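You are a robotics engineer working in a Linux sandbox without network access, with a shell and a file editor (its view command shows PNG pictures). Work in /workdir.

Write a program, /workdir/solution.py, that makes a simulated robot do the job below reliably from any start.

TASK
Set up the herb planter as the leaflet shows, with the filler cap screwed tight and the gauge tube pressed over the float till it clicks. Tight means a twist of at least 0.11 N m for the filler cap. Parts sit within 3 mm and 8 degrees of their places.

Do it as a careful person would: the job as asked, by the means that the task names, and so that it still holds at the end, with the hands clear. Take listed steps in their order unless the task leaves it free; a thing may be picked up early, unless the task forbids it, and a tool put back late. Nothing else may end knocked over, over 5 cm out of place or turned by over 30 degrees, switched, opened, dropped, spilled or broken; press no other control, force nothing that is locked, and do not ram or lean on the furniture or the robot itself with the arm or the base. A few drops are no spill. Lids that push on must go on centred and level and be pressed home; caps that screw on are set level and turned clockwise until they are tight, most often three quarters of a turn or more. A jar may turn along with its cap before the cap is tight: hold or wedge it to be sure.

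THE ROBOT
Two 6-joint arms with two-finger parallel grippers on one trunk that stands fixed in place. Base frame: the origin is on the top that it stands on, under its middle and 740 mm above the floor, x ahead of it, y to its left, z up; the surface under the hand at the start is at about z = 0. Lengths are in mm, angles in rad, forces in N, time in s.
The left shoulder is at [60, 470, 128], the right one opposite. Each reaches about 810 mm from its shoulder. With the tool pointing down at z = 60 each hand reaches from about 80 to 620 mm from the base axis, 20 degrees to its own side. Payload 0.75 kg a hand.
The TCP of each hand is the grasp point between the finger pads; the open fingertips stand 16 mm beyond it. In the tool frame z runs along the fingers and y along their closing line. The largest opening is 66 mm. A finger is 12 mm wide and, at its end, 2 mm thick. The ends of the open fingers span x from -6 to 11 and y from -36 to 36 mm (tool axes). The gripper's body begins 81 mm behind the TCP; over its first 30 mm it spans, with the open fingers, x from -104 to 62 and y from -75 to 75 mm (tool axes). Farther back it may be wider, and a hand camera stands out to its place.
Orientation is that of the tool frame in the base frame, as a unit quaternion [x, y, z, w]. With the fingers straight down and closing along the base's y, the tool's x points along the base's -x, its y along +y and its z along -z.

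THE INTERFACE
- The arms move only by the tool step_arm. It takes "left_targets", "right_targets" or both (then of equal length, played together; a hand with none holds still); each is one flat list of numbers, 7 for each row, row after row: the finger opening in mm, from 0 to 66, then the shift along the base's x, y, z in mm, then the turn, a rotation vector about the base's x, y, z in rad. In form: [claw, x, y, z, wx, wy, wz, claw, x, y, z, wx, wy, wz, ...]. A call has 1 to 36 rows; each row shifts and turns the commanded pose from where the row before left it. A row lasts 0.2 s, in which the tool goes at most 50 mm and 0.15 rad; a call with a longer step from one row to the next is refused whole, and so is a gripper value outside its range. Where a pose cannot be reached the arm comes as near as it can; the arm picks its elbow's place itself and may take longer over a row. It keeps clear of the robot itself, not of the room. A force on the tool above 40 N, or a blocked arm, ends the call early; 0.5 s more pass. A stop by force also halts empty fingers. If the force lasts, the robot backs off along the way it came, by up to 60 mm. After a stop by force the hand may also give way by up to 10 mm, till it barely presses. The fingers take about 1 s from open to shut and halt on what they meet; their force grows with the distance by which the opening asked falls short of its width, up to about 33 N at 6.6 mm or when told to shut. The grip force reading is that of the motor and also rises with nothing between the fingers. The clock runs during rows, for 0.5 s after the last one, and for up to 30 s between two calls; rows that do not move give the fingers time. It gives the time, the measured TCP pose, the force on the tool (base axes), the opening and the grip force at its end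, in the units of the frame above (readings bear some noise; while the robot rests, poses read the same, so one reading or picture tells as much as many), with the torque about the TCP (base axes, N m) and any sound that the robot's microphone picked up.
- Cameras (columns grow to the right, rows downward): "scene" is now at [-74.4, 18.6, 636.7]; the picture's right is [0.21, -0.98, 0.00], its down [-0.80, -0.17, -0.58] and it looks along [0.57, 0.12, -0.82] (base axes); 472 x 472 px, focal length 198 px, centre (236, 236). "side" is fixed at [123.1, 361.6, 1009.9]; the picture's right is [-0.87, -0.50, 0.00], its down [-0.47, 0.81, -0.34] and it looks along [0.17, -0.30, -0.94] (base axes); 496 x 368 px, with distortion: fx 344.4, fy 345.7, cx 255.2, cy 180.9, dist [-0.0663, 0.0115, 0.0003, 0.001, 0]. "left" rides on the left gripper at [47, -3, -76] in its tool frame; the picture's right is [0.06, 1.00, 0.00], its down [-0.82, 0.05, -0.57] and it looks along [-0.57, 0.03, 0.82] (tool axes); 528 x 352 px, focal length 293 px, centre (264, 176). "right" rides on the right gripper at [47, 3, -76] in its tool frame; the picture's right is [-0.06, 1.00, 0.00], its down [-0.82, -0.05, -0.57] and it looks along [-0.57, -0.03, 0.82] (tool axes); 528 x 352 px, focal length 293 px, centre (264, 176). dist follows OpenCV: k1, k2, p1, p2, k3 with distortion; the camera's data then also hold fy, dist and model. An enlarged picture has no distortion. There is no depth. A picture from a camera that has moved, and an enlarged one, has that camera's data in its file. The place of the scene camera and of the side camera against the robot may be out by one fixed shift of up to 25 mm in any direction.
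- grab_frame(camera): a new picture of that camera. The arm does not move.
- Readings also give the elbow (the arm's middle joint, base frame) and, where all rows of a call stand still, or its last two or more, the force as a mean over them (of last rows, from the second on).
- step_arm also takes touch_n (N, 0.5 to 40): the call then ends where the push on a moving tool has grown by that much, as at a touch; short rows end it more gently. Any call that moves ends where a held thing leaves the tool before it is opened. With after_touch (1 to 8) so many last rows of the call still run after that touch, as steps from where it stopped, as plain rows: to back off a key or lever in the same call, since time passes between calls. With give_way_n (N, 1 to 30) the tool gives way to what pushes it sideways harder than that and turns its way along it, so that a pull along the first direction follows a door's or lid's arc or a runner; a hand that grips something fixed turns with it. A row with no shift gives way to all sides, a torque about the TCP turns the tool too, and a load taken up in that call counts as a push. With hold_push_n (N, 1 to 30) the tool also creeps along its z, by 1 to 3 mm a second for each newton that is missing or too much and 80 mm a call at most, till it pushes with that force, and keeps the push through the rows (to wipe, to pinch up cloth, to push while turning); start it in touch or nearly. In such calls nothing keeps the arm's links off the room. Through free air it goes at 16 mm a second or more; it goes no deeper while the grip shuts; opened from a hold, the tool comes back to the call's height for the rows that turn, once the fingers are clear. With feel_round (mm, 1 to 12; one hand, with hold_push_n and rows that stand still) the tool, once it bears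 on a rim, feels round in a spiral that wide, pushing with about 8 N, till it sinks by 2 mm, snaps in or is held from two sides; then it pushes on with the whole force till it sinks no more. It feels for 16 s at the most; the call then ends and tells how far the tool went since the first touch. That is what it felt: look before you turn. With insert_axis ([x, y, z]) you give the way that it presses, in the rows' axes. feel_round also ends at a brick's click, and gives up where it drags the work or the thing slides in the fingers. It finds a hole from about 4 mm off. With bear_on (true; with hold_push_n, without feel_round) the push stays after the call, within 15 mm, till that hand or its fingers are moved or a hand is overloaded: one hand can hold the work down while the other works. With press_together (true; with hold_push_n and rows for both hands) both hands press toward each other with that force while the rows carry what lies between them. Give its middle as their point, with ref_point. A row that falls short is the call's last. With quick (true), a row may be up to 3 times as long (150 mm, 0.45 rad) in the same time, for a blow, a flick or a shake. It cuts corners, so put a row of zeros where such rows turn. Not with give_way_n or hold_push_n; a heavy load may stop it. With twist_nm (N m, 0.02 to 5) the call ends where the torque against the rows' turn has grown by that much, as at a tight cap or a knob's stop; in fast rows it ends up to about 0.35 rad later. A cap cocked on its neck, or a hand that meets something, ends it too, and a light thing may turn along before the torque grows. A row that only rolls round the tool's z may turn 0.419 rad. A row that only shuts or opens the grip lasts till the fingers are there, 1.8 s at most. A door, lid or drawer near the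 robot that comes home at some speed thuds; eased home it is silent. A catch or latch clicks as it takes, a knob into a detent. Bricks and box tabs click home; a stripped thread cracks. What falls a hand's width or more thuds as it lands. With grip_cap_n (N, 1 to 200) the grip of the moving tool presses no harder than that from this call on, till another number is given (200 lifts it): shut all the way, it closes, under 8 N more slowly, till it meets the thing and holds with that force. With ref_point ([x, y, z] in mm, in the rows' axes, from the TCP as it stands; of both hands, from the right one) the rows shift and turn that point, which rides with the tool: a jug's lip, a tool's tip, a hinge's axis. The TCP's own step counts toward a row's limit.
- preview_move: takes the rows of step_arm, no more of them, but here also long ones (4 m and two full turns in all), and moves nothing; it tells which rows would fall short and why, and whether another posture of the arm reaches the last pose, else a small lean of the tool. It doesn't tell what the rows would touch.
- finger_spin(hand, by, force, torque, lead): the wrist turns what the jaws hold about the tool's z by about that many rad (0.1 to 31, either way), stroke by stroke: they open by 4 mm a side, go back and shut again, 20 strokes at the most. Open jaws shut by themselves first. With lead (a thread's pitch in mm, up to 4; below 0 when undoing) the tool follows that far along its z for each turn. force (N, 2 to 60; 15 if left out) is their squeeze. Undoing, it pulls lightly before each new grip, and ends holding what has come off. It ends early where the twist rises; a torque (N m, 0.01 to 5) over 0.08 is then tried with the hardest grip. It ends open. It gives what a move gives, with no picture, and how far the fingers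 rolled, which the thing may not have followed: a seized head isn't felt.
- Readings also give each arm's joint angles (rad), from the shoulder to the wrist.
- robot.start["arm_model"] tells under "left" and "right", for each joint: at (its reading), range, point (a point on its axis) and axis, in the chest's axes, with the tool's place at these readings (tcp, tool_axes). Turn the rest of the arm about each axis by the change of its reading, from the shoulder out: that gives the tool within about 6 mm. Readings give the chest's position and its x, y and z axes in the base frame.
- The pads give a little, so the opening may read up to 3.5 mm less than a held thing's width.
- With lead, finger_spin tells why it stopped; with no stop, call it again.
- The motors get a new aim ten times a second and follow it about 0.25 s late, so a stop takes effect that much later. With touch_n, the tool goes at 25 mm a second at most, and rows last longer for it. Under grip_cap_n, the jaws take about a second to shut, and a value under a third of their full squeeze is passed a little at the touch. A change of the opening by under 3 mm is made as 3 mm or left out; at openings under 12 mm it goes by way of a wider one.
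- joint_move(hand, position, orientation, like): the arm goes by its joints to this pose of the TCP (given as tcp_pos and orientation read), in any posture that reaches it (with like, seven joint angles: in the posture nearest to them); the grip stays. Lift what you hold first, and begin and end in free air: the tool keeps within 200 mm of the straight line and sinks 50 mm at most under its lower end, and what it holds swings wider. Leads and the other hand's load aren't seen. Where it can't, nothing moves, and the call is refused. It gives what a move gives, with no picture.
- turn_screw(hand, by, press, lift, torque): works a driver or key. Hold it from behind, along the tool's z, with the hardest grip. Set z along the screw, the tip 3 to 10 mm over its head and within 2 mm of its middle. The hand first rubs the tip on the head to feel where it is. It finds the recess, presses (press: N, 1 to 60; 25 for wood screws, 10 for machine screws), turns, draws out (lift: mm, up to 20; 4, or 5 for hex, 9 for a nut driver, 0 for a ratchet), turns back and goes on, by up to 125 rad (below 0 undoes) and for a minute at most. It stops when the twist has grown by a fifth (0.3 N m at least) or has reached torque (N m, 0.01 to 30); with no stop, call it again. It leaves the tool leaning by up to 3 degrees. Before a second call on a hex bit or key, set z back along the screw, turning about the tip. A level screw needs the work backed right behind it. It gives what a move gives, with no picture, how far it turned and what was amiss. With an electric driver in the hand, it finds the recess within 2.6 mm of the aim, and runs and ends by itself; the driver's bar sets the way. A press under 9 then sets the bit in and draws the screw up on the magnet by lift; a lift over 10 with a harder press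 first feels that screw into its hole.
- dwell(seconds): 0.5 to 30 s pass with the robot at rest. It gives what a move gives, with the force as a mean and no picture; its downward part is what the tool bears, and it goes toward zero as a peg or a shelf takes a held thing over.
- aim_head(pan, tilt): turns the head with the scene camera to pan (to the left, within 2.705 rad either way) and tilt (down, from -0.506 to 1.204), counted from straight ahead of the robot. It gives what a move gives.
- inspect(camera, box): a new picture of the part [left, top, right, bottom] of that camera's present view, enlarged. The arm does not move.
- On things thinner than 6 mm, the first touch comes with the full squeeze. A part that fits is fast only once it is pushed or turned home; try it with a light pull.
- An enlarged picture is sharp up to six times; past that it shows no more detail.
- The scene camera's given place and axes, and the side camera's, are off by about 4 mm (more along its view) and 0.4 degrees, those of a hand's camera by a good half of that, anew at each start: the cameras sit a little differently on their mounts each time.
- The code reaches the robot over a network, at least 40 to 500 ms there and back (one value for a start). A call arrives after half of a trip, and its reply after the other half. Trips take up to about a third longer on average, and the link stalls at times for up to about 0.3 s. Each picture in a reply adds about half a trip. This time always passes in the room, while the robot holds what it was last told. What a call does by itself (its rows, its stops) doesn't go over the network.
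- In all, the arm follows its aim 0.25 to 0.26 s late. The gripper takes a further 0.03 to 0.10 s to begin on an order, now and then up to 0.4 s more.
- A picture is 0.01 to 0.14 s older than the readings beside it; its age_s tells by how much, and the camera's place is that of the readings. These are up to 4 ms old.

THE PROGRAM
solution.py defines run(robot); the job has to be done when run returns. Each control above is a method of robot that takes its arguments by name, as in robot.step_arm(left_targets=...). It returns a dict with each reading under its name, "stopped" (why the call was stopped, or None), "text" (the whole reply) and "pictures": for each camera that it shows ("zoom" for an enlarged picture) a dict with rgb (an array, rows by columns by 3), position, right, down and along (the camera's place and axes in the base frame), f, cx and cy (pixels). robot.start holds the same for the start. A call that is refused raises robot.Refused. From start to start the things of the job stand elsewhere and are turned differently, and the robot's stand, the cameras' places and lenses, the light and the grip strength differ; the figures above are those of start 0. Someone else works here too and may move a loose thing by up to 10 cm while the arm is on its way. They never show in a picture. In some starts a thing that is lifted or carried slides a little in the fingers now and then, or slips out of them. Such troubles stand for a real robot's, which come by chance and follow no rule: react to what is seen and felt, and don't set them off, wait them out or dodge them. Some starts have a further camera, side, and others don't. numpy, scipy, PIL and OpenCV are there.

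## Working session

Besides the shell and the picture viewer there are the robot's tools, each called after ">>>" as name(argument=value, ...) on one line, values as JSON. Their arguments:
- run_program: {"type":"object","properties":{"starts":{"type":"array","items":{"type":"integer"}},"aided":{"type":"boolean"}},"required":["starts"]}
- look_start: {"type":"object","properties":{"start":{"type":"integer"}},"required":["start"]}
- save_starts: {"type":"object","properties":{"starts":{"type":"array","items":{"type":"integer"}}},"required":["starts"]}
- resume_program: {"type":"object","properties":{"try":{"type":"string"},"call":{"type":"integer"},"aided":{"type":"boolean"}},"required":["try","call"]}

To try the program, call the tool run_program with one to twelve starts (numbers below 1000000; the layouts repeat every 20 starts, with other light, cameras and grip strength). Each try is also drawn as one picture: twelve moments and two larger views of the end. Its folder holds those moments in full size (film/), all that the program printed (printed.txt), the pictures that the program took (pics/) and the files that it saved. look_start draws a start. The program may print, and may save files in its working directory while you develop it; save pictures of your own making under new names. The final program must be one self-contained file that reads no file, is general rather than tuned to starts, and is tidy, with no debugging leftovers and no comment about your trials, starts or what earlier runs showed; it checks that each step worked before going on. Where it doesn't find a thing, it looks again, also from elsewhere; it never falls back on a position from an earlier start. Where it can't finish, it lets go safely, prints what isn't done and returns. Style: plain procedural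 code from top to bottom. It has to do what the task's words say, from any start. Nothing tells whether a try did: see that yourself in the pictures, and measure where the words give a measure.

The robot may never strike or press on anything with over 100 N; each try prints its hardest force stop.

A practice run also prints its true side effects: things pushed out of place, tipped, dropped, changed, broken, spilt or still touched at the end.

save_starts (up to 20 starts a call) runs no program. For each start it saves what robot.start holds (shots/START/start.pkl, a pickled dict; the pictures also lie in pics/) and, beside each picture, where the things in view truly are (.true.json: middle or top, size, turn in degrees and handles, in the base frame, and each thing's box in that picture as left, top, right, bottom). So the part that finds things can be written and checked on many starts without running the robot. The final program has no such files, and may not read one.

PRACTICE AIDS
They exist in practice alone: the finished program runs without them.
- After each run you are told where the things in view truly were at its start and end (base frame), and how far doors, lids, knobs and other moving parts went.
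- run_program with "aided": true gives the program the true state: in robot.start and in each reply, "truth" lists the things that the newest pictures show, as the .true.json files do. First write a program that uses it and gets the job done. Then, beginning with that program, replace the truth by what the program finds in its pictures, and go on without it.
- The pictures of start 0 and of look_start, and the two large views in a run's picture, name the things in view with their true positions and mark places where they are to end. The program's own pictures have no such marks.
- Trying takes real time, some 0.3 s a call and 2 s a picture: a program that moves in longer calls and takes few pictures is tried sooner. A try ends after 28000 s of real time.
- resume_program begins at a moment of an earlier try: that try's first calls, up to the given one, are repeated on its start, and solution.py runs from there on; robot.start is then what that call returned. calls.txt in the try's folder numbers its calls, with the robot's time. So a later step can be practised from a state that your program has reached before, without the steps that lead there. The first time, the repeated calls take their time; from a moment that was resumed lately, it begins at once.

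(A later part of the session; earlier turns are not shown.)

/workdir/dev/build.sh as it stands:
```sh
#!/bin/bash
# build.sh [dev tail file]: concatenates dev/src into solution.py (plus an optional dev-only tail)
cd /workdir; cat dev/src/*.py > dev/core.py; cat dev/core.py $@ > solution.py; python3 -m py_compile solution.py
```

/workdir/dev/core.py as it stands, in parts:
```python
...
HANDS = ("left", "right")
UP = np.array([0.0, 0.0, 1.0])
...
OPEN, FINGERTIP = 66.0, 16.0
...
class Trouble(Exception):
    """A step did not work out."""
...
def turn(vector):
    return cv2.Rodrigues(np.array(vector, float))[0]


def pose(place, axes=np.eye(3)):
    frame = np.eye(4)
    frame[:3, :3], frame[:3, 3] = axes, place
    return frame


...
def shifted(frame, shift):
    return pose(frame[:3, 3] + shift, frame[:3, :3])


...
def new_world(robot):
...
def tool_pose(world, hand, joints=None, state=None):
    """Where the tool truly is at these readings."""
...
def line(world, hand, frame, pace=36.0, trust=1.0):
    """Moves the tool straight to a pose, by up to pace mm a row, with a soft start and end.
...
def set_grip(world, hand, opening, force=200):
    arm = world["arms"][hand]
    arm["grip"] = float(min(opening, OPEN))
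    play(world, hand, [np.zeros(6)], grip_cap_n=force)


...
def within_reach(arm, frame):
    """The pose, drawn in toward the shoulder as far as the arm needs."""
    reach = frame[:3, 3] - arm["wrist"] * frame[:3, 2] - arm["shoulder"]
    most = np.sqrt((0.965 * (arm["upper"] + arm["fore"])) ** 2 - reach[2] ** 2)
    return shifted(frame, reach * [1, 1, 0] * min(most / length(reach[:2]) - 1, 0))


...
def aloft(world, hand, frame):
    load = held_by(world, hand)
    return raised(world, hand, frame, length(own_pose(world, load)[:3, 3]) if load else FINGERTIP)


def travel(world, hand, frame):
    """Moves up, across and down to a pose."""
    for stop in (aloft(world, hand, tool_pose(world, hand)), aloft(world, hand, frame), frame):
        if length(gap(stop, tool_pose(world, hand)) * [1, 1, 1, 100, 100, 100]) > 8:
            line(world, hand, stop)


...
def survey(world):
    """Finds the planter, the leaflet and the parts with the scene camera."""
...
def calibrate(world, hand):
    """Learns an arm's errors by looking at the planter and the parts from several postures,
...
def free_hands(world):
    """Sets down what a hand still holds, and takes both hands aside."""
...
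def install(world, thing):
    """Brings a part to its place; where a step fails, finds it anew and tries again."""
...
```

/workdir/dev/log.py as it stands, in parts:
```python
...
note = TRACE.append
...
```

```bash
cd /workdir; cat > dev/t7.py <<'E'

# ---- dev only: drops parts on purpose
def job(robot):
    import random
    world = new_world(robot); survey(world)
    for hand in HANDS: calibrate(world, hand)
    rng = random.Random(int(robot.start["pictures"]["scene"]["rgb"].sum())); olift = lift; dropped = set()
    def lift2(world, hand, thing):
        olift(world, hand, thing)
        if thing["name"] not in dropped:
            dropped.add(thing["name"]); h = rng.uniform(15, 80); f = shifted(tool_pose(world, hand), h * UP)
            line(world, hand, within_reach(world["arms"][hand], f))
            if thing["kind"] in ("pot", "cloche", "tube"):
                f = f @ pose((0, 0, 0), turn([0, -0.75 if thing["kind"] != "tube" else -0.3, 0]))
                line(world, hand, within_reach(world["arms"][hand], f))
            set_grip(world, hand, OPEN); note("\n%d >> DROP %s %.0f" % (len(robot.log), thing["name"], h + 30)); raise Trouble("dropped")
    globals()["lift"] = lift2
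    for name in ("orange pot", "orange marker", "blue marker", "yellow marker", "cloche 1", "float", "tube"):
        try: install(world, world["things"][name])
        except Trouble as t:
            print("GIVE UP", t)
            try: free_hands(world)
            except Trouble as t:
                for hand in HANDS: set_grip(world, hand, OPEN)
                free_hands(world)
    free_hands(world)
E
dev/build.sh dev/log.py dev/t7.py
```

```text
(no output)
```

>>> run_program(starts=[140,142,144,146,149,153,155,158], aided=true)

```text
start 140: the program ran to its end; ended at 934 s after 561 calls; force stops 0; side effects: none; picture: runs/022_start140/film.png
truly, at the start (base frame, mm): herb planter middle [397.0, 97.0, 35.0], turned 109.0 degrees; orange basil pot middle [358.0, 384.0, 35.0], turned -90.0 degrees; orange basil marker middle [272.0, 478.0, 45.0], turned -90.0 degrees; small cloche middle [464.0, -182.0, 37.0], turned -98.0 degrees; blue parsley pot middle [273.0, 383.0, 35.0], turned -90.0 degrees; blue parsley marker middle [442.0, 480.0, 45.0], turned -90.0 degrees; small cloche middle [380.0, -169.0, 37.0], turned -98.0 degrees; yellow chives pot middle [443.0, 385.0, 35.0], turned -90.0 degrees; yellow chives marker middle [357.0, 479.0, 45.0], turned -90.0 degrees; small cloche middle [296.0, -157.0, 37.0], turned -98.0 degrees; red-tipped float middle [366.0, -263.0, 35.0], turned -98.0 degrees; gauge tube middle [450.0, -276.0, 38.0], turned -98.0 degrees; filler cap middle [282.0, -251.0, 13.0], turned -98.0 degrees; grey parts tray middle [374.0, -209.0, 8.0], turned -98.0 degrees; planter leaflet middle [629.0, 114.0, 133.0], turned -90.0 degrees
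truly, at the end (base frame, mm): herb planter middle [397.0, 97.0, 35.0], turned 109.0 degrees; orange basil pot middle [447.0, 3.0, 52.0], turned -127.0 degrees; orange basil marker middle [305.0, 476.0, 8.0], turned 26.0 degrees; small cloche middle [465.0, -182.0, 37.0], turned -98.0 degrees; blue parsley pot middle [273.0, 384.0, 35.0], turned -90.0 degrees; blue parsley marker middle [373.0, 52.0, 96.0], turned 109.0 degrees; small cloche middle [383.0, -170.0, 37.0], turned -98.0 degrees; yellow chives pot middle [443.0, 385.0, 35.0], turned -90.0 degrees; yellow chives marker middle [350.0, 118.0, 96.0], turned 109.0 degrees; small cloche middle [447.0, 2.0, 88.0], turned 97.0 degrees; red-tipped float middle [333.0, 192.0, 74.0], turned 18.0 degrees; gauge tube middle [409.0, -209.0, 16.0], turned -90.0 degrees; filler cap middle [283.0, -252.0, 13.0], turned -98.0 degrees; grey parts tray middle [358.0, 424.0, 10.0], turned -90.0 degrees; grey parts tray middle [376.0, -209.0, 8.0], turned -98.0 degrees
orange pot: dropped
orange marker: dropped
orange marker: no grip brings it to its place
orange marker: no grip brings it to its place
orange marker: no grip brings it to its place
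orange marker: no grip brings it to its place
orange marker: no grip brings it to its place
orange marker: no grip brings it to its place
orange marker: no grip brings it to its place
orange marker: no grip brings it to its place
orange marker: no grip brings it to its place
GIVE UP the orange marker does not get into its place
blue marker: dropped
yellow marker: dropped
cloche 1: dropped
float: dropped
tube: dropped
tube: no grip brings it to its place
tube: no grip brings it to its place
tube: no grip brings it to its place
tube: no grip brings it to its place
tube: no grip brings it to its place
tube: no grip brings it to its place
tube: no grip brings it to its place
tube: no grip brings it to its place
tube: no grip brings it to its place
GIVE UP the tube does not get into its place

start 142: the program ran to its end; ended at 2818 s after 989 calls; force stops 0; side effects: none; picture: runs/022_start142/film.png
truly, at the start (base frame, mm): herb planter middle [363.0, 149.0, 35.0], turned 163.0 degrees; orange basil pot middle [364.0, 344.0, 35.0], turned -93.0 degrees; orange basil marker middle [284.0, 444.0, 45.0], turned -93.0 degrees; small cloche middle [467.0, -176.0, 37.0], turned -91.0 degrees; blue parsley pot middle [279.0, 349.0, 35.0], turned -93.0 degrees; blue parsley marker middle [454.0, 435.0, 45.0], turned -93.0 degrees; small cloche middle [382.0, -174.0, 37.0], turned -91.0 degrees; yellow chives pot middle [449.0, 340.0, 35.0], turned -93.0 degrees; yellow chives marker middle [369.0, 439.0, 45.0], turned -93.0 degrees; small cloche middle [297.0, -172.0, 37.0], turned -91.0 degrees; red-tipped float middle [380.0, -269.0, 35.0], turned -91.0 degrees; gauge tube middle [465.0, -271.0, 38.0], turned -91.0 degrees; filler cap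 middle [295.0, -267.0, 13.0], turned -91.0 degrees; grey parts tray middle [381.0, -214.0, 8.0], turned -91.0 degrees; planter leaflet middle [630.0, 100.0, 133.0], turned -90.0 degrees; grey parts tray middle [366.0, 384.0, 10.0], turned -93.0 degrees
truly, at the end (base frame, mm): herb planter middle [362.0, 150.0, 35.0], turned 163.0 degrees; orange basil pot middle [176.0, 4.0, 23.0], turned 62.0 degrees; orange basil marker middle [451.0, 83.0, 96.0], turned 163.0 degrees; small cloche middle [467.0, -176.0, 37.0], turned -91.0 degrees; blue parsley pot middle [278.0, 348.0, 35.0], turned -93.0 degrees; blue parsley marker middle [384.0, 104.0, 96.0], turned -17.0 degrees; small cloche middle [383.0, -174.0, 37.0], turned -92.0 degrees; yellow chives pot middle [448.0, 339.0, 35.0], turned -93.0 degrees; yellow chives marker middle [318.0, 125.0, 96.0], turned 163.0 degrees; small cloche middle [335.0, -140.0, 41.0], turned -93.0 degrees; red-tipped float middle [248.0, 154.0, 74.0], turned -35.0 degrees; gauge tube middle [451.0, -320.0, 22.0], turned -13.0 degrees; filler cap middle [295.0, -267.0, 13.0], turned -91.0 degrees; grey parts tray middle [381.0, -214.0, 8.0], turned -91.0 degrees; grey parts tray middle [365.0, 383.0, 10.0], turned -93.0 degrees
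orange pot: dropped
orange pot: it did not stay where it was set
orange pot: the orange pot is not to be seen
orange pot: the orange pot is not to be seen
orange pot: the orange pot is not to be seen
orange pot: the orange pot is not to be seen
orange pot: the orange pot is not to be seen
orange pot: the orange pot is not to be seen
orange pot: the orange pot is not to be seen
orange pot: the orange pot is not to be seen
GIVE UP the orange pot does not get into its place
orange marker: dropped
blue marker: dropped
yellow marker: dropped
cloche 1: dropped
cloche 1: no grip brings it to its place
cloche 1: no grip brings it to its place
cloche 1: no grip brings it to its place
cloche 1: no grip brings it to its place
cloche 1: no grip brings it to its place
cloche 1: no grip brings it to its place
cloche 1: no grip brings it to its place
cloche 1: no grip brings it to its place
cloche 1: no grip brings it to its place
GIVE UP the cloche 1 does not get into its place
float: dropped
float: stopped in row 8 (right hand): the held thing left the tool; the commanded pose is now the measured one
float: it is not where it was
tube: dropped
tube: it is not where it was
tube: it is not where it was
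tube: it is not where it was
tube: it is not where it was
tube: it is not where it was
tube: it is not where it was
tube: it is not where it was
tube: it is not where it was
tube: it is not where it was
GIVE UP the tube does not get into its place

start 144: the program ran to its end; ended at 1309 s after 761 calls; force stops 0; side effects: none; picture: runs/022_start144/film.png
truly, at the start (base frame, mm): herb planter middle [296.0, 159.0, 35.0], turned -162.0 degrees; orange basil pot middle [358.0, 359.0, 35.0], turned -88.0 degrees; orange basil marker middle [271.0, 451.0, 45.0], turned -88.0 degrees; small cloche middle [445.0, -150.0, 37.0], turned -90.0 degrees; blue parsley pot middle [273.0, 356.0, 35.0], turned -88.0 degrees; blue parsley marker middle [440.0, 457.0, 45.0], turned -88.0 degrees; small cloche middle [360.0, -150.0, 37.0], turned -90.0 degrees; yellow chives pot middle [443.0, 362.0, 35.0], turned -88.0 degrees; yellow chives marker middle [356.0, 454.0, 45.0], turned -88.0 degrees; small cloche middle [275.0, -150.0, 37.0], turned -90.0 degrees; red-tipped float middle [360.0, -245.0, 35.0], turned -90.0 degrees; gauge tube middle [445.0, -245.0, 38.0], turned -90.0 degrees; filler cap middle [275.0, -245.0, 13.0], turned -90.0 degrees; grey parts tray middle [360.0, -190.0, 8.0], turned -90.0 degrees; planter leaflet middle [616.0, 164.0, 133.0], turned -88.0 degrees; grey parts tray middle [357.0, 399.0, 10.0], turned -88.0 degrees
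truly, at the end (base frame, mm): herb planter middle [296.0, 159.0, 35.0], turned -162.0 degrees; orange basil pot middle [391.0, 207.0, 52.0], turned -134.0 degrees; orange basil marker middle [408.0, 156.0, 96.0], turned -162.0 degrees; small cloche middle [445.0, -151.0, 37.0], turned -90.0 degrees; blue parsley pot middle [271.0, 356.0, 35.0], turned -88.0 degrees; blue parsley marker middle [388.0, 432.0, 8.0], turned -17.0 degrees; small cloche middle [360.0, -149.0, 37.0], turned -90.0 degrees; yellow chives pot middle [441.0, 362.0, 35.0], turned -88.0 degrees; yellow chives marker middle [275.0, 113.0, 96.0], turned -162.0 degrees; small cloche middle [391.0, 207.0, 88.0], turned -23.0 degrees; red-tipped float middle [201.0, 97.0, 74.0], turned 12.0 degrees; gauge tube middle [201.0, 97.0, 89.0], turned 62.0 degrees; filler cap middle [275.0, -245.0, 13.0], turned -90.0 degrees; grey parts tray middle [360.0, -190.0, 8.0], turned -90.0 degrees; grey parts tray middle [355.0, 399.0, 10.0], turned -88.0 degrees
orange pot: dropped
orange pot: it did not stay where it was set
orange pot: stopped in row 7 (left hand): the held thing left the tool; the commanded pose is now the measured one
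orange marker: dropped
orange marker: it is not where it was
blue marker: dropped
blue marker: no grip brings it to its place
blue marker: no grip brings it to its place
blue marker: no grip brings it to its place
blue marker: no grip brings it to its place
blue marker: no grip brings it to its place
blue marker: no grip brings it to its place
blue marker: no grip brings it to its place
blue marker: no grip brings it to its place
blue marker: no grip brings it to its place
GIVE UP the blue marker does not get into its place
yellow marker: dropped
cloche 1: the right hand does not reach there
float: dropped
tube: dropped

start 146: the program ran to its end; ended at 2886 s after 1087 calls; force stops 0; side effects: none; picture: runs/022_start146/film.png
truly, at the start (base frame, mm): herb planter middle [348.0, 116.0, 35.0], turned -86.0 degrees; orange basil pot middle [363.0, 376.0, 35.0], turned -95.0 degrees; orange basil marker middle [287.0, 478.0, 45.0], turned -95.0 degrees; small cloche middle [465.0, -197.0, 37.0], turned -95.0 degrees; blue parsley pot middle [278.0, 384.0, 35.0], turned -95.0 degrees; blue parsley marker middle [456.0, 462.0, 45.0], turned -95.0 degrees; small cloche middle [380.0, -188.0, 37.0], turned -95.0 degrees; yellow chives pot middle [447.0, 368.0, 35.0], turned -95.0 degrees; yellow chives marker middle [372.0, 470.0, 45.0], turned -95.0 degrees; small cloche middle [295.0, -180.0, 37.0], turned -95.0 degrees; red-tipped float middle [371.0, -283.0, 35.0], turned -95.0 degrees; gauge tube middle [456.0, -291.0, 38.0], turned -95.0 degrees; filler cap middle [286.0, -275.0, 13.0], turned -95.0 degrees; grey parts tray middle [376.0, -228.0, 8.0], turned -95.0 degrees; planter leaflet middle [628.0, 190.0, 133.0], turned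 -90.0 degrees; grey parts tray middle [366.0, 415.0, 10.0], turned -95.0 degrees
truly, at the end (base frame, mm): herb planter middle [348.0, 116.0, 35.0], turned -86.0 degrees; orange basil pot middle [325.0, 219.0, 52.0], turned -41.0 degrees; orange basil marker middle [377.0, 223.0, 96.0], turned -86.0 degrees; small cloche middle [466.0, -195.0, 37.0], turned -96.0 degrees; blue parsley pot middle [277.0, 379.0, 35.0], turned -94.0 degrees; blue parsley marker middle [382.0, 153.0, 96.0], turned -87.0 degrees; small cloche middle [346.0, -248.0, 32.0], turned -10.0 degrees; yellow chives pot middle [446.0, 365.0, 35.0], turned -94.0 degrees; yellow chives marker middle [387.0, 83.0, 96.0], turned 94.0 degrees; small cloche middle [294.0, -180.0, 37.0], turned -96.0 degrees; red-tipped float middle [385.0, 8.0, 74.0], turned 118.0 degrees; gauge tube middle [645.0, -462.0, 11.0], turned 144.0 degrees; filler cap middle [285.0, -275.0, 13.0], turned -96.0 degrees; grey parts tray middle [375.0, -229.0, 8.0], turned -96.0 degrees; grey parts tray middle [364.0, 410.0, 10.0], turned -94.0 degrees
orange pot: dropped
orange pot: it did not stay where it was set
orange marker: dropped
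blue marker: dropped
yellow marker: it is not where it was
yellow marker: dropped
cloche 1: it is not where it was
cloche 1: dropped
cloche 1: it is not where it was
cloche 1: it is not where it was
cloche 1: it is not where it was
cloche 1: it is not where it was
cloche 1: it is not where it was
cloche 1: the cloche 1 is not to be seen
cloche 1: it is not where it was
cloche 1: the cloche 1 is not to be seen
GIVE UP the cloche 1 does not get into its place
float: dropped
tube: dropped
tube: it is not where it was
tube: it is not where it was
tube: it is not where it was
tube: the tube is not to be seen
tube: it is not where it was
tube: it is not where it was
tube: it is not where it was
tube: it is not where it was
tube: it is not where it was
GIVE UP the tube does not get into its place

start 149: the program ran to its end; ended at 967 s after 505 calls; force stops 0; side effects: none; picture: runs/022_start149/film.png
truly, at the start (base frame, mm): herb planter middle [381.0, 84.0, 35.0], turned -92.0 degrees; orange basil pot middle [364.0, 367.0, 35.0], turned -92.0 degrees; orange basil marker middle [282.0, 464.0, 45.0], turned -92.0 degrees; small cloche middle [449.0, -160.0, 37.0], turned -92.0 degrees; blue parsley pot middle [279.0, 369.0, 35.0], turned -92.0 degrees; blue parsley marker middle [452.0, 459.0, 45.0], turned -92.0 degrees; small cloche middle [364.0, -158.0, 37.0], turned -92.0 degrees; yellow chives pot middle [449.0, 364.0, 35.0], turned -92.0 degrees; yellow chives marker middle [367.0, 461.0, 45.0], turned -92.0 degrees; small cloche middle [279.0, -155.0, 37.0], turned -92.0 degrees; red-tipped float middle [362.0, -253.0, 35.0], turned -92.0 degrees; gauge tube middle [447.0, -255.0, 38.0], turned -92.0 degrees; filler cap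 middle [277.0, -250.0, 13.0], turned -92.0 degrees; grey parts tray middle [363.0, -198.0, 8.0], turned -92.0 degrees; grey parts tray middle [365.0, 406.0, 10.0], turned -92.0 degrees; planter leaflet middle [635.0, 19.0, 133.0], turned -89.0 degrees
truly, at the end (base frame, mm): herb planter middle [381.0, 84.0, 35.0], turned -92.0 degrees; orange basil pot middle [370.0, 189.0, 52.0], turned 41.0 degrees; orange basil marker middle [230.0, 468.0, 14.0], turned 90.0 degrees; small cloche middle [449.0, -160.0, 37.0], turned -92.0 degrees; blue parsley pot middle [279.0, 369.0, 35.0], turned -91.0 degrees; blue parsley marker middle [420.0, 117.0, 96.0], turned 88.0 degrees; small cloche middle [397.0, -130.0, 41.0], turned -98.0 degrees; yellow chives pot middle [449.0, 365.0, 35.0], turned -91.0 degrees; yellow chives marker middle [417.0, 47.0, 96.0], turned -92.0 degrees; small cloche middle [279.0, -156.0, 37.0], turned -92.0 degrees; red-tipped float middle [406.0, -27.0, 74.0], turned -23.0 degrees; gauge tube middle [391.0, -191.0, 16.0], turned 129.0 degrees; filler cap middle [276.0, -251.0, 13.0], turned -92.0 degrees; grey parts tray middle [365.0, 407.0, 10.0], turned -91.0 degrees; grey parts tray middle [363.0, -198.0, 8.0], turned -92.0 degrees
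orange pot: dropped
orange marker: dropped
orange marker: no grip brings it to its place
orange marker: no grip brings it to its place
orange marker: no grip brings it to its place
orange marker: no grip brings it to its place
orange marker: no grip brings it to its place
orange marker: no grip brings it to its place
orange marker: no grip brings it to its place
orange marker: no grip brings it to its place
orange marker: no grip brings it to its place
GIVE UP the orange marker does not get into its place
blue marker: dropped
yellow marker: dropped
yellow marker: it is not where it was
cloche 1: dropped
cloche 1: no grip brings it to its place
cloche 1: no grip brings it to its place
cloche 1: no grip brings it to its place
cloche 1: no grip brings it to its place
cloche 1: no grip brings it to its place
cloche 1: no grip brings it to its place
cloche 1: no grip brings it to its place
cloche 1: no grip brings it to its place
cloche 1: no grip brings it to its place
GIVE UP the cloche 1 does not get into its place
float: dropped
tube: dropped
tube: no grip brings it to its place
tube: no grip brings it to its place
tube: no grip brings it to its place
tube: no grip brings it to its place
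tube: no grip brings it to its place
tube: no grip brings it to its place
tube: no grip brings it to its place
tube: no grip brings it to its place
tube: it is not where it was
GIVE UP the tube does not get into its place

start 153: the program ran to its end; ended at 1320 s after 678 calls; force stops 0; side effects: none; picture: runs/022_start153/film.png
truly, at the start (base frame, mm): herb planter middle [345.0, 120.0, 35.0], turned 10.0 degrees; orange basil pot middle [370.0, 335.0, 35.0], turned -92.0 degrees; orange basil marker middle [287.0, 432.0, 45.0], turned -92.0 degrees; small cloche middle [450.0, -217.0, 37.0], turned -84.0 degrees; blue parsley pot middle [285.0, 337.0, 35.0], turned -92.0 degrees; blue parsley marker middle [457.0, 428.0, 45.0], turned -92.0 degrees; small cloche middle [366.0, -225.0, 37.0], turned -84.0 degrees; yellow chives pot middle [455.0, 333.0, 35.0], turned -92.0 degrees; yellow chives marker middle [372.0, 430.0, 45.0], turned -92.0 degrees; small cloche middle [281.0, -234.0, 37.0], turned -84.0 degrees; red-tipped float middle [375.0, -320.0, 35.0], turned -84.0 degrees; gauge tube middle [460.0, -311.0, 38.0], turned -84.0 degrees; filler cap middle [291.0, -328.0, 13.0], turned -84.0 degrees; grey parts tray middle [370.0, -265.0, 8.0], turned -84.0 degrees; grey parts tray middle [371.0, 375.0, 10.0], turned -92.0 degrees
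truly, at the end (base frame, mm): herb planter middle [345.0, 120.0, 35.0], turned 10.0 degrees; orange basil pot middle [244.0, 86.0, 52.0], turned -45.0 degrees; orange basil marker middle [235.0, 137.0, 96.0], turned -170.0 degrees; small cloche middle [450.0, -217.0, 37.0], turned -84.0 degrees; blue parsley pot middle [285.0, 337.0, 35.0], turned -92.0 degrees; blue parsley marker middle [461.0, 428.0, 45.0], turned -92.0 degrees; small cloche middle [378.0, -188.0, 41.0], turned -88.0 degrees; yellow chives pot middle [455.0, 332.0, 35.0], turned -92.0 degrees; yellow chives marker middle [373.0, 162.0, 96.0], turned 10.0 degrees; small cloche middle [281.0, -233.0, 37.0], turned -84.0 degrees; red-tipped float middle [448.0, 168.0, 74.0], turned -29.0 degrees; gauge tube middle [432.0, -319.0, 22.0], turned -69.0 degrees; filler cap middle [290.0, -328.0, 13.0], turned -84.0 degrees; grey parts tray middle [369.0, -265.0, 8.0], turned -84.0 degrees; grey parts tray middle [371.0, 375.0, 10.0], turned -92.0 degrees
orange pot: dropped
orange pot: it is not where it was
orange pot: it did not stay where it was set
orange pot: it did not stay where it was set
orange marker: dropped
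blue marker: dropped
blue marker: it is not where it was
blue marker: it is not where it was
blue marker: it is not where it was
blue marker: it is not where it was
blue marker: it is not where it was
blue marker: it is not where it was
blue marker: it is not where it was
blue marker: it is not where it was
blue marker: it is not where it was
GIVE UP the blue marker does not get into its place
yellow marker: dropped
cloche 1: dropped
cloche 1: it is not where it was
cloche 1: it is not where it was
cloche 1: it is not where it was
cloche 1: it is not where it was
cloche 1: it is not where it was
cloche 1: it is not where it was
cloche 1: it is not where it was
cloche 1: it is not where it was
cloche 1: it is not where it was
GIVE UP the cloche 1 does not get into its place
float: dropped
tube: dropped
tube: no grip brings it to its place
tube: no grip brings it to its place
tube: no grip brings it to its place
tube: no grip brings it to its place
tube: no grip brings it to its place
tube: no grip brings it to its place
tube: it is not where it was
tube: no grip brings it to its place
tube: no grip brings it to its place
GIVE UP the tube does not get into its place

start 155: the program ran to its end; ended at 164 s after 73 calls; force stops 0; side effects: none; picture: runs/022_start155/film.png
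truly, at the start (base frame, mm): herb planter middle [349.0, 167.0, 35.0], turned 180.0 degrees; orange basil pot middle [373.0, 362.0, 35.0], turned -87.0 degrees; orange basil marker middle [283.0, 452.0, 45.0], turned -87.0 degrees; small cloche middle [447.0, -160.0, 37.0], turned -88.0 degrees; blue parsley pot middle [288.0, 357.0, 35.0], turned -87.0 degrees; blue parsley marker middle [453.0, 460.0, 45.0], turned -87.0 degrees; small cloche middle [363.0, -163.0, 37.0], turned -88.0 degrees; yellow chives pot middle [458.0, 366.0, 35.0], turned -87.0 degrees; yellow chives marker middle [368.0, 456.0, 45.0], turned -87.0 degrees; small cloche middle [278.0, -166.0, 37.0], turned -88.0 degrees; red-tipped float middle [366.0, -258.0, 35.0], turned -88.0 degrees; gauge tube middle [451.0, -255.0, 38.0], turned -88.0 degrees; filler cap middle [281.0, -261.0, 13.0], turned -88.0 degrees; grey parts tray middle [364.0, -203.0, 8.0], turned -88.0 degrees; grey parts tray middle [371.0, 401.0, 10.0], turned -87.0 degrees; planter leaflet middle [625.0, 71.0, 133.0], turned -92.0 degrees
truly, at the end (base frame, mm): herb planter middle [349.0, 167.0, 35.0], turned 180.0 degrees; orange basil pot middle [426.0, 429.0, 28.0], turned -8.0 degrees; orange basil marker middle [283.0, 452.0, 45.0], turned -87.0 degrees; small cloche middle [447.0, -160.0, 37.0], turned -88.0 degrees; blue parsley pot middle [288.0, 358.0, 35.0], turned -87.0 degrees; blue parsley marker middle [453.0, 461.0, 45.0], turned -87.0 degrees; small cloche middle [363.0, -163.0, 37.0], turned -88.0 degrees; yellow chives pot middle [463.0, 358.0, 35.0], turned -83.0 degrees; yellow chives marker middle [368.0, 457.0, 45.0], turned -87.0 degrees; small cloche middle [278.0, -166.0, 37.0],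 turned -88.0 degrees; red-tipped float middle [366.0, -258.0, 35.0], turned -88.0 degrees; gauge tube middle [451.0, -255.0, 38.0], turned -88.0 degrees; filler cap middle [281.0, -261.0, 13.0], turned -88.0 degrees; grey parts tray middle [371.0, 402.0, 10.0], turned -87.0 degrees; grey parts tray middle [364.0, -203.0, 8.0], turned -88.0 degrees; planter leaflet middle [625.0, 71.0, 133.0], turned -92.0 degrees
orange pot: it is not where it was
orange pot: dropped
orange pot: the left hand does not reach there
orange pot: the left hand does not reach there
orange pot: the left hand does not reach there
orange pot: the left hand does not reach there
orange pot: the left hand does not reach there
orange pot: the left hand does not reach there
orange pot: the left hand does not reach there
orange pot: the left hand does not reach there
GIVE UP the orange pot does not get into its place
Traceback (most recent call last):
  File "solution.py", line 1509, in job
    try: install(world, world["things"][name])
         ~~~~~~~^^^^^^^^^^^^^^^^^^^^^^^^^^^^^^
  File "solution.py", line 1398, in install
    raise Trouble(f"the {thing['name']} does not get into its place")
<run_path>.Trouble: the orange pot does not get into its place

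During handling of the above exception, another exception occurred:

Traceback (most recent call last):
  File "solution.py", line 1512, in job
    try: free_hands(world)
         ~~~~~~~~~~^^^^^^^
  File "solution.py", line 1379, in free_hands
    park(world, hand)
    ~~~~^^^^^^^^^^^^^
  File "solution.py", line 790, in park
    travel(world, hand, pose(place, tool_axes(heading(middle - place), 0.5)))
    ~~~~~~^^^^^^^^^^^^^^^^^^^^^^^^^^^^^^^^^^^^^^^^^^^^^^^^^^^^^^^^^^^^^^^^^^^
  File "solution.py", line 773, in travel
    line(world, hand, stop)
    ~~~~^^^^^^^^^^^^^^^^^^^
  File "solution.py", line 720, in line
    raise Trouble(f"the {hand} hand does not reach there")
<run_path>.Trouble: the left hand does not reach there

During handling of the above exception, another exception occurred:

Traceback (most recent call last):
  File "solution.py", line 1486, in run
    job(L)
    ~~~^^^
  File "solution.py", line 1515, in job
    free_hands(world)
    ~~~~~~~~~~^^^^^^^
  File "solution.py", line 1379, in free_hands
    park(world, hand)
    ~~~~^^^^^^^^^^^^^
  File "solution.py", line 790, in park
    travel(world, hand, pose(place, tool_axes(heading(middle - place), 0.5)))
    ~~~~~~^^^^^^^^^^^^^^^^^^^^^^^^^^^^^^^^^^^^^^^^^^^^^^^^^^^^^^^^^^^^^^^^^^^
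  File "solution.py", line 773, in travel
    line(world, hand, stop)
    ~~~~^^^^^^^^^^^^^^^^^^^
  File "solution.py", line 720, in line
    raise Trouble(f"the {hand} hand does not reach there")
<run_path>.Trouble: the left hand does not reach there

start 158: the program ran to its end; ended at 1242 s after 728 calls; force stops 0; side effects: none; picture: runs/022_start158/film.png
truly, at the start (base frame, mm): herb planter middle [332.0, -4.0, 35.0], turned -97.0 degrees; orange basil pot middle [321.0, 268.0, 35.0], turned -87.0 degrees; orange basil marker middle [231.0, 358.0, 45.0], turned -87.0 degrees; small cloche middle [414.0, -286.0, 37.0], turned -97.0 degrees; blue parsley pot middle [236.0, 264.0, 35.0], turned -87.0 degrees; blue parsley marker middle [401.0, 367.0, 45.0], turned -87.0 degrees; small cloche middle [330.0, -276.0, 37.0], turned -97.0 degrees; yellow chives pot middle [406.0, 272.0, 35.0], turned -87.0 degrees; yellow chives marker middle [316.0, 363.0, 45.0], turned -87.0 degrees; small cloche middle [245.0, -265.0, 37.0], turned -97.0 degrees; red-tipped float middle [318.0, -370.0, 35.0], turned -97.0 degrees; gauge tube middle [402.0, -380.0, 38.0], turned -97.0 degrees; filler cap middle [234.0, -359.0, 13.0], turned -97.0 degrees; grey parts tray middle [325.0, -315.0, 8.0], turned -97.0 degrees; grey parts tray middle [319.0, 308.0, 10.0], turned -87.0 degrees
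truly, at the end (base frame, mm): herb planter middle [332.0, -4.0, 35.0], turned -97.0 degrees; orange basil pot middle [328.0, 103.0, 52.0], turned -96.0 degrees; orange basil marker middle [253.0, 344.0, 8.0], turned -10.0 degrees; small cloche middle [413.0, -283.0, 37.0], turned -97.0 degrees; blue parsley pot middle [228.0, 254.0, 35.0], turned -85.0 degrees; blue parsley marker middle [373.0, 27.0, 96.0], turned 83.0 degrees; small cloche middle [310.0, -288.0, 32.0], turned -95.0 degrees; yellow chives pot middle [397.0, 270.0, 35.0], turned -85.0 degrees; yellow chives marker middle [364.0, -43.0, 96.0], turned -96.0 degrees; small cloche middle [241.0, -262.0, 37.0], turned -97.0 degrees; red-tipped float middle [347.0, -117.0, 74.0], turned -84.0 degrees; gauge tube middle [347.0, -116.0, 89.0], turned 38.0 degrees; filler cap middle [233.0, -357.0, 13.0], turned -97.0 degrees; grey parts tray middle [324.0, -313.0, 8.0], turned -97.0 degrees; grey parts tray middle [309.0, 302.0, 10.0], turned -85.0 degrees
orange pot: the left hand does not reach there
orange marker: dropped
orange marker: no grip brings it to its place
orange marker: no grip brings it to its place
orange marker: no grip brings it to its place
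orange marker: no grip brings it to its place
orange marker: no grip brings it to its place
orange marker: no grip brings it to its place
orange marker: no grip brings it to its place
orange marker: no grip brings it to its place
orange marker: no grip brings it to its place
GIVE UP the orange marker does not get into its place
blue marker: dropped
yellow marker: it is not where it was
yellow marker: dropped
cloche 1: dropped
cloche 1: no grip brings it to its place
cloche 1: no grip brings it to its place
cloche 1: no grip brings it to its place
cloche 1: it is not where it was
cloche 1: it is not where it was
cloche 1: no grip brings it to its place
cloche 1: no grip brings it to its place
cloche 1: no grip brings it to its place
cloche 1: no grip brings it to its place
GIVE UP the cloche 1 does not get into its place
float: dropped
float: it is not where it was
tube: dropped
tube: it is not in the fingers
```

```bash
cd /workdir
cat dev/pic.py; for s in 140 142 144 146 149 153 158; do echo == $s; grep '>>' runs/022_start$s/trace.txt | grep -v -e dropped | awk '{k=$3$4$5$6$7; if(k!=p) printf "%s; ", substr($0,1,44); p=k}'; echo; done
```

```text
"""pic.py cols scale RUN:call.. raw pictures"""
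from tools import *
ims=[]
for a in sys.argv[3:]:
    d,n=a.split(':'); d=rundir(d); R=Replay(d); k=sum(len(r['pictures']) for _,_,r in R.log[:int(n)-1] if not isinstance(r,str))
    im=cv2.resize(cv2.imread(R.files[k]),None,fx=float(sys.argv[2]),fy=float(sys.argv[2]),interpolation=cv2.INTER_CUBIC); cv2.putText(im,a,(3,15),0,.5,(0,255,255),1); ims.append(im)
mont(ims,int(sys.argv[1]),'/tmp/m.png')
== 140
50 >> DROP orange pot 106; 132 >> DROP orange marker 64; 139 >> orange marker: no grip brings it to i; 179 >> GIVE UP the orange marker does not ge; 190 >> DROP blue marker 87; 259 >> DROP yellow marker 56; 326 >> DROP cloche 1 69; 414 >> DROP float 83; 503 >> DROP tube 57; 511 >> tube: no grip brings it to its place; 561 >> GIVE UP the tube does not get into it; 
== 142
51 >> DROP orange pot 75; 98 >> orange pot: it did not stay where it w; 146 >> orange pot: the orange pot is not to ; 461 >> GIVE UP the orange pot does not get i; 472 >> DROP orange marker 98; 538 >> DROP blue marker 87; 605 >> DROP yellow marker 94; 662 >> DROP cloche 1 79; 670 >> cloche 1: no grip brings it to its pl; 710 >> GIVE UP the cloche 1 does not get int; 722 >> DROP float 102; 745 >> float: stopped in row 8 (right hand):; 757 >> float: it is not where it was; 881 >> DROP tube 87; 892 >> tube: it is not where it was; 986 >> GIVE UP the tube does not get into it; 
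== 144
50 >> DROP orange pot 95; 96 >> orange pot: it did not stay where it w; 145 >> orange pot: stopped in row 7 (left ha; 200 >> DROP orange marker 51; 209 >> orange marker: it is not where it was; 308 >> DROP blue marker 54; 316 >> blue marker: no grip brings it to its; 356 >> GIVE UP the blue marker does not get ; 368 >> DROP yellow marker 71; 422 >> cloche 1: the right hand does not rea; 495 >> DROP float 77; 620 >> DROP tube 56; 
== 146
52 >> DROP orange pot 85; 85 >> orange pot: it did not stay where it w; 168 >> DROP orange marker 68; 220 >> DROP blue marker 56; 270 >> yellow marker: it is not where it was; 292 >> DROP yellow marker 86; 350 >> cloche 1: it is not where it was; 371 >> DROP cloche 1 65; 399 >> cloche 1: it is not where it was; 552 >> cloche 1: the cloche 1 is not to be s; 574 >> cloche 1: it is not where it was; 623 >> cloche 1: the cloche 1 is not to be s; 623 >> GIVE UP the cloche 1 does not get int; 635 >> DROP float 91; 737 >> DROP tube 109; 769 >> tube: it is not where it was; 889 >> tube: the tube is not to be seen; 910 >> tube: it is not where it was; 1084 >> GIVE UP the tube does not get into i; 
== 149
51 >> DROP orange pot 61; 142 >> DROP orange marker 73; 149 >> orange marker: no grip brings it to i; 189 >> GIVE UP the orange marker does not ge; 200 >> DROP blue marker 97; 252 >> DROP yellow marker 64; 263 >> yellow marker: it is not where it was; 323 >> DROP cloche 1 107; 330 >> cloche 1: no grip brings it to its pl; 370 >> GIVE UP the cloche 1 does not get int; 382 >> DROP float 88; 441 >> DROP tube 63; 449 >> tube: no grip brings it to its place; 502 >> tube: it is not where it was; 502 >> GIVE UP the tube does not get into it; 
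== 153
50 >> DROP orange pot 73; 60 >> orange pot: it is not where it was; 106 >> orange pot: it did not stay where it ; 196 >> DROP orange marker 70; 248 >> DROP blue marker 94; 258 >> blue marker: it is not where it was; 346 >> GIVE UP the blue marker does not get ; 362 >> DROP yellow marker 75; 423 >> DROP cloche 1 66; 434 >> cloche 1: it is not where it was; 522 >> GIVE UP the cloche 1 does not get int; 537 >> DROP float 76; 625 >> DROP tube 106; 632 >> tube: no grip brings it to its place; 665 >> tube: it is not where it was; 673 >> tube: no grip brings it to its place; 678 >> GIVE UP the tube does not get into it; 
== 158
48 >> orange pot: the left hand does not rea; 118 >> DROP orange marker 78; 125 >> orange marker: no grip brings it to i; 165 >> GIVE UP the orange marker does not ge; 176 >> DROP blue marker 74; 232 >> yellow marker: it is not where it was; 252 >> DROP yellow marker 52; 341 >> DROP cloche 1 87; 359 >> cloche 1: no grip brings it to its pl; 412 >> cloche 1: it is not where it was; 466 >> cloche 1: no grip brings it to its pl; 520 >> GIVE UP the cloche 1 does not get int; 532 >> DROP float 62; 543 >> float: it is not where it was; 600 >> DROP tube 95; 615 >> tube: it is not in the fingers; 
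```

```bash
cd /workdir; python3 dev/pic.py 4 0.8 22_140:139 22_140:511 22_142:107 22_142:670 22_144:316 22_149:149 22_149:330 22_149:449 22_153:632 22_158:125 22_158:359 22_146:396 22_142:98 22_142:892 22_146:399 22_146:769 22_153:258 22_153:434 22_144:96 22_146:85
```

```text
(no output)
```

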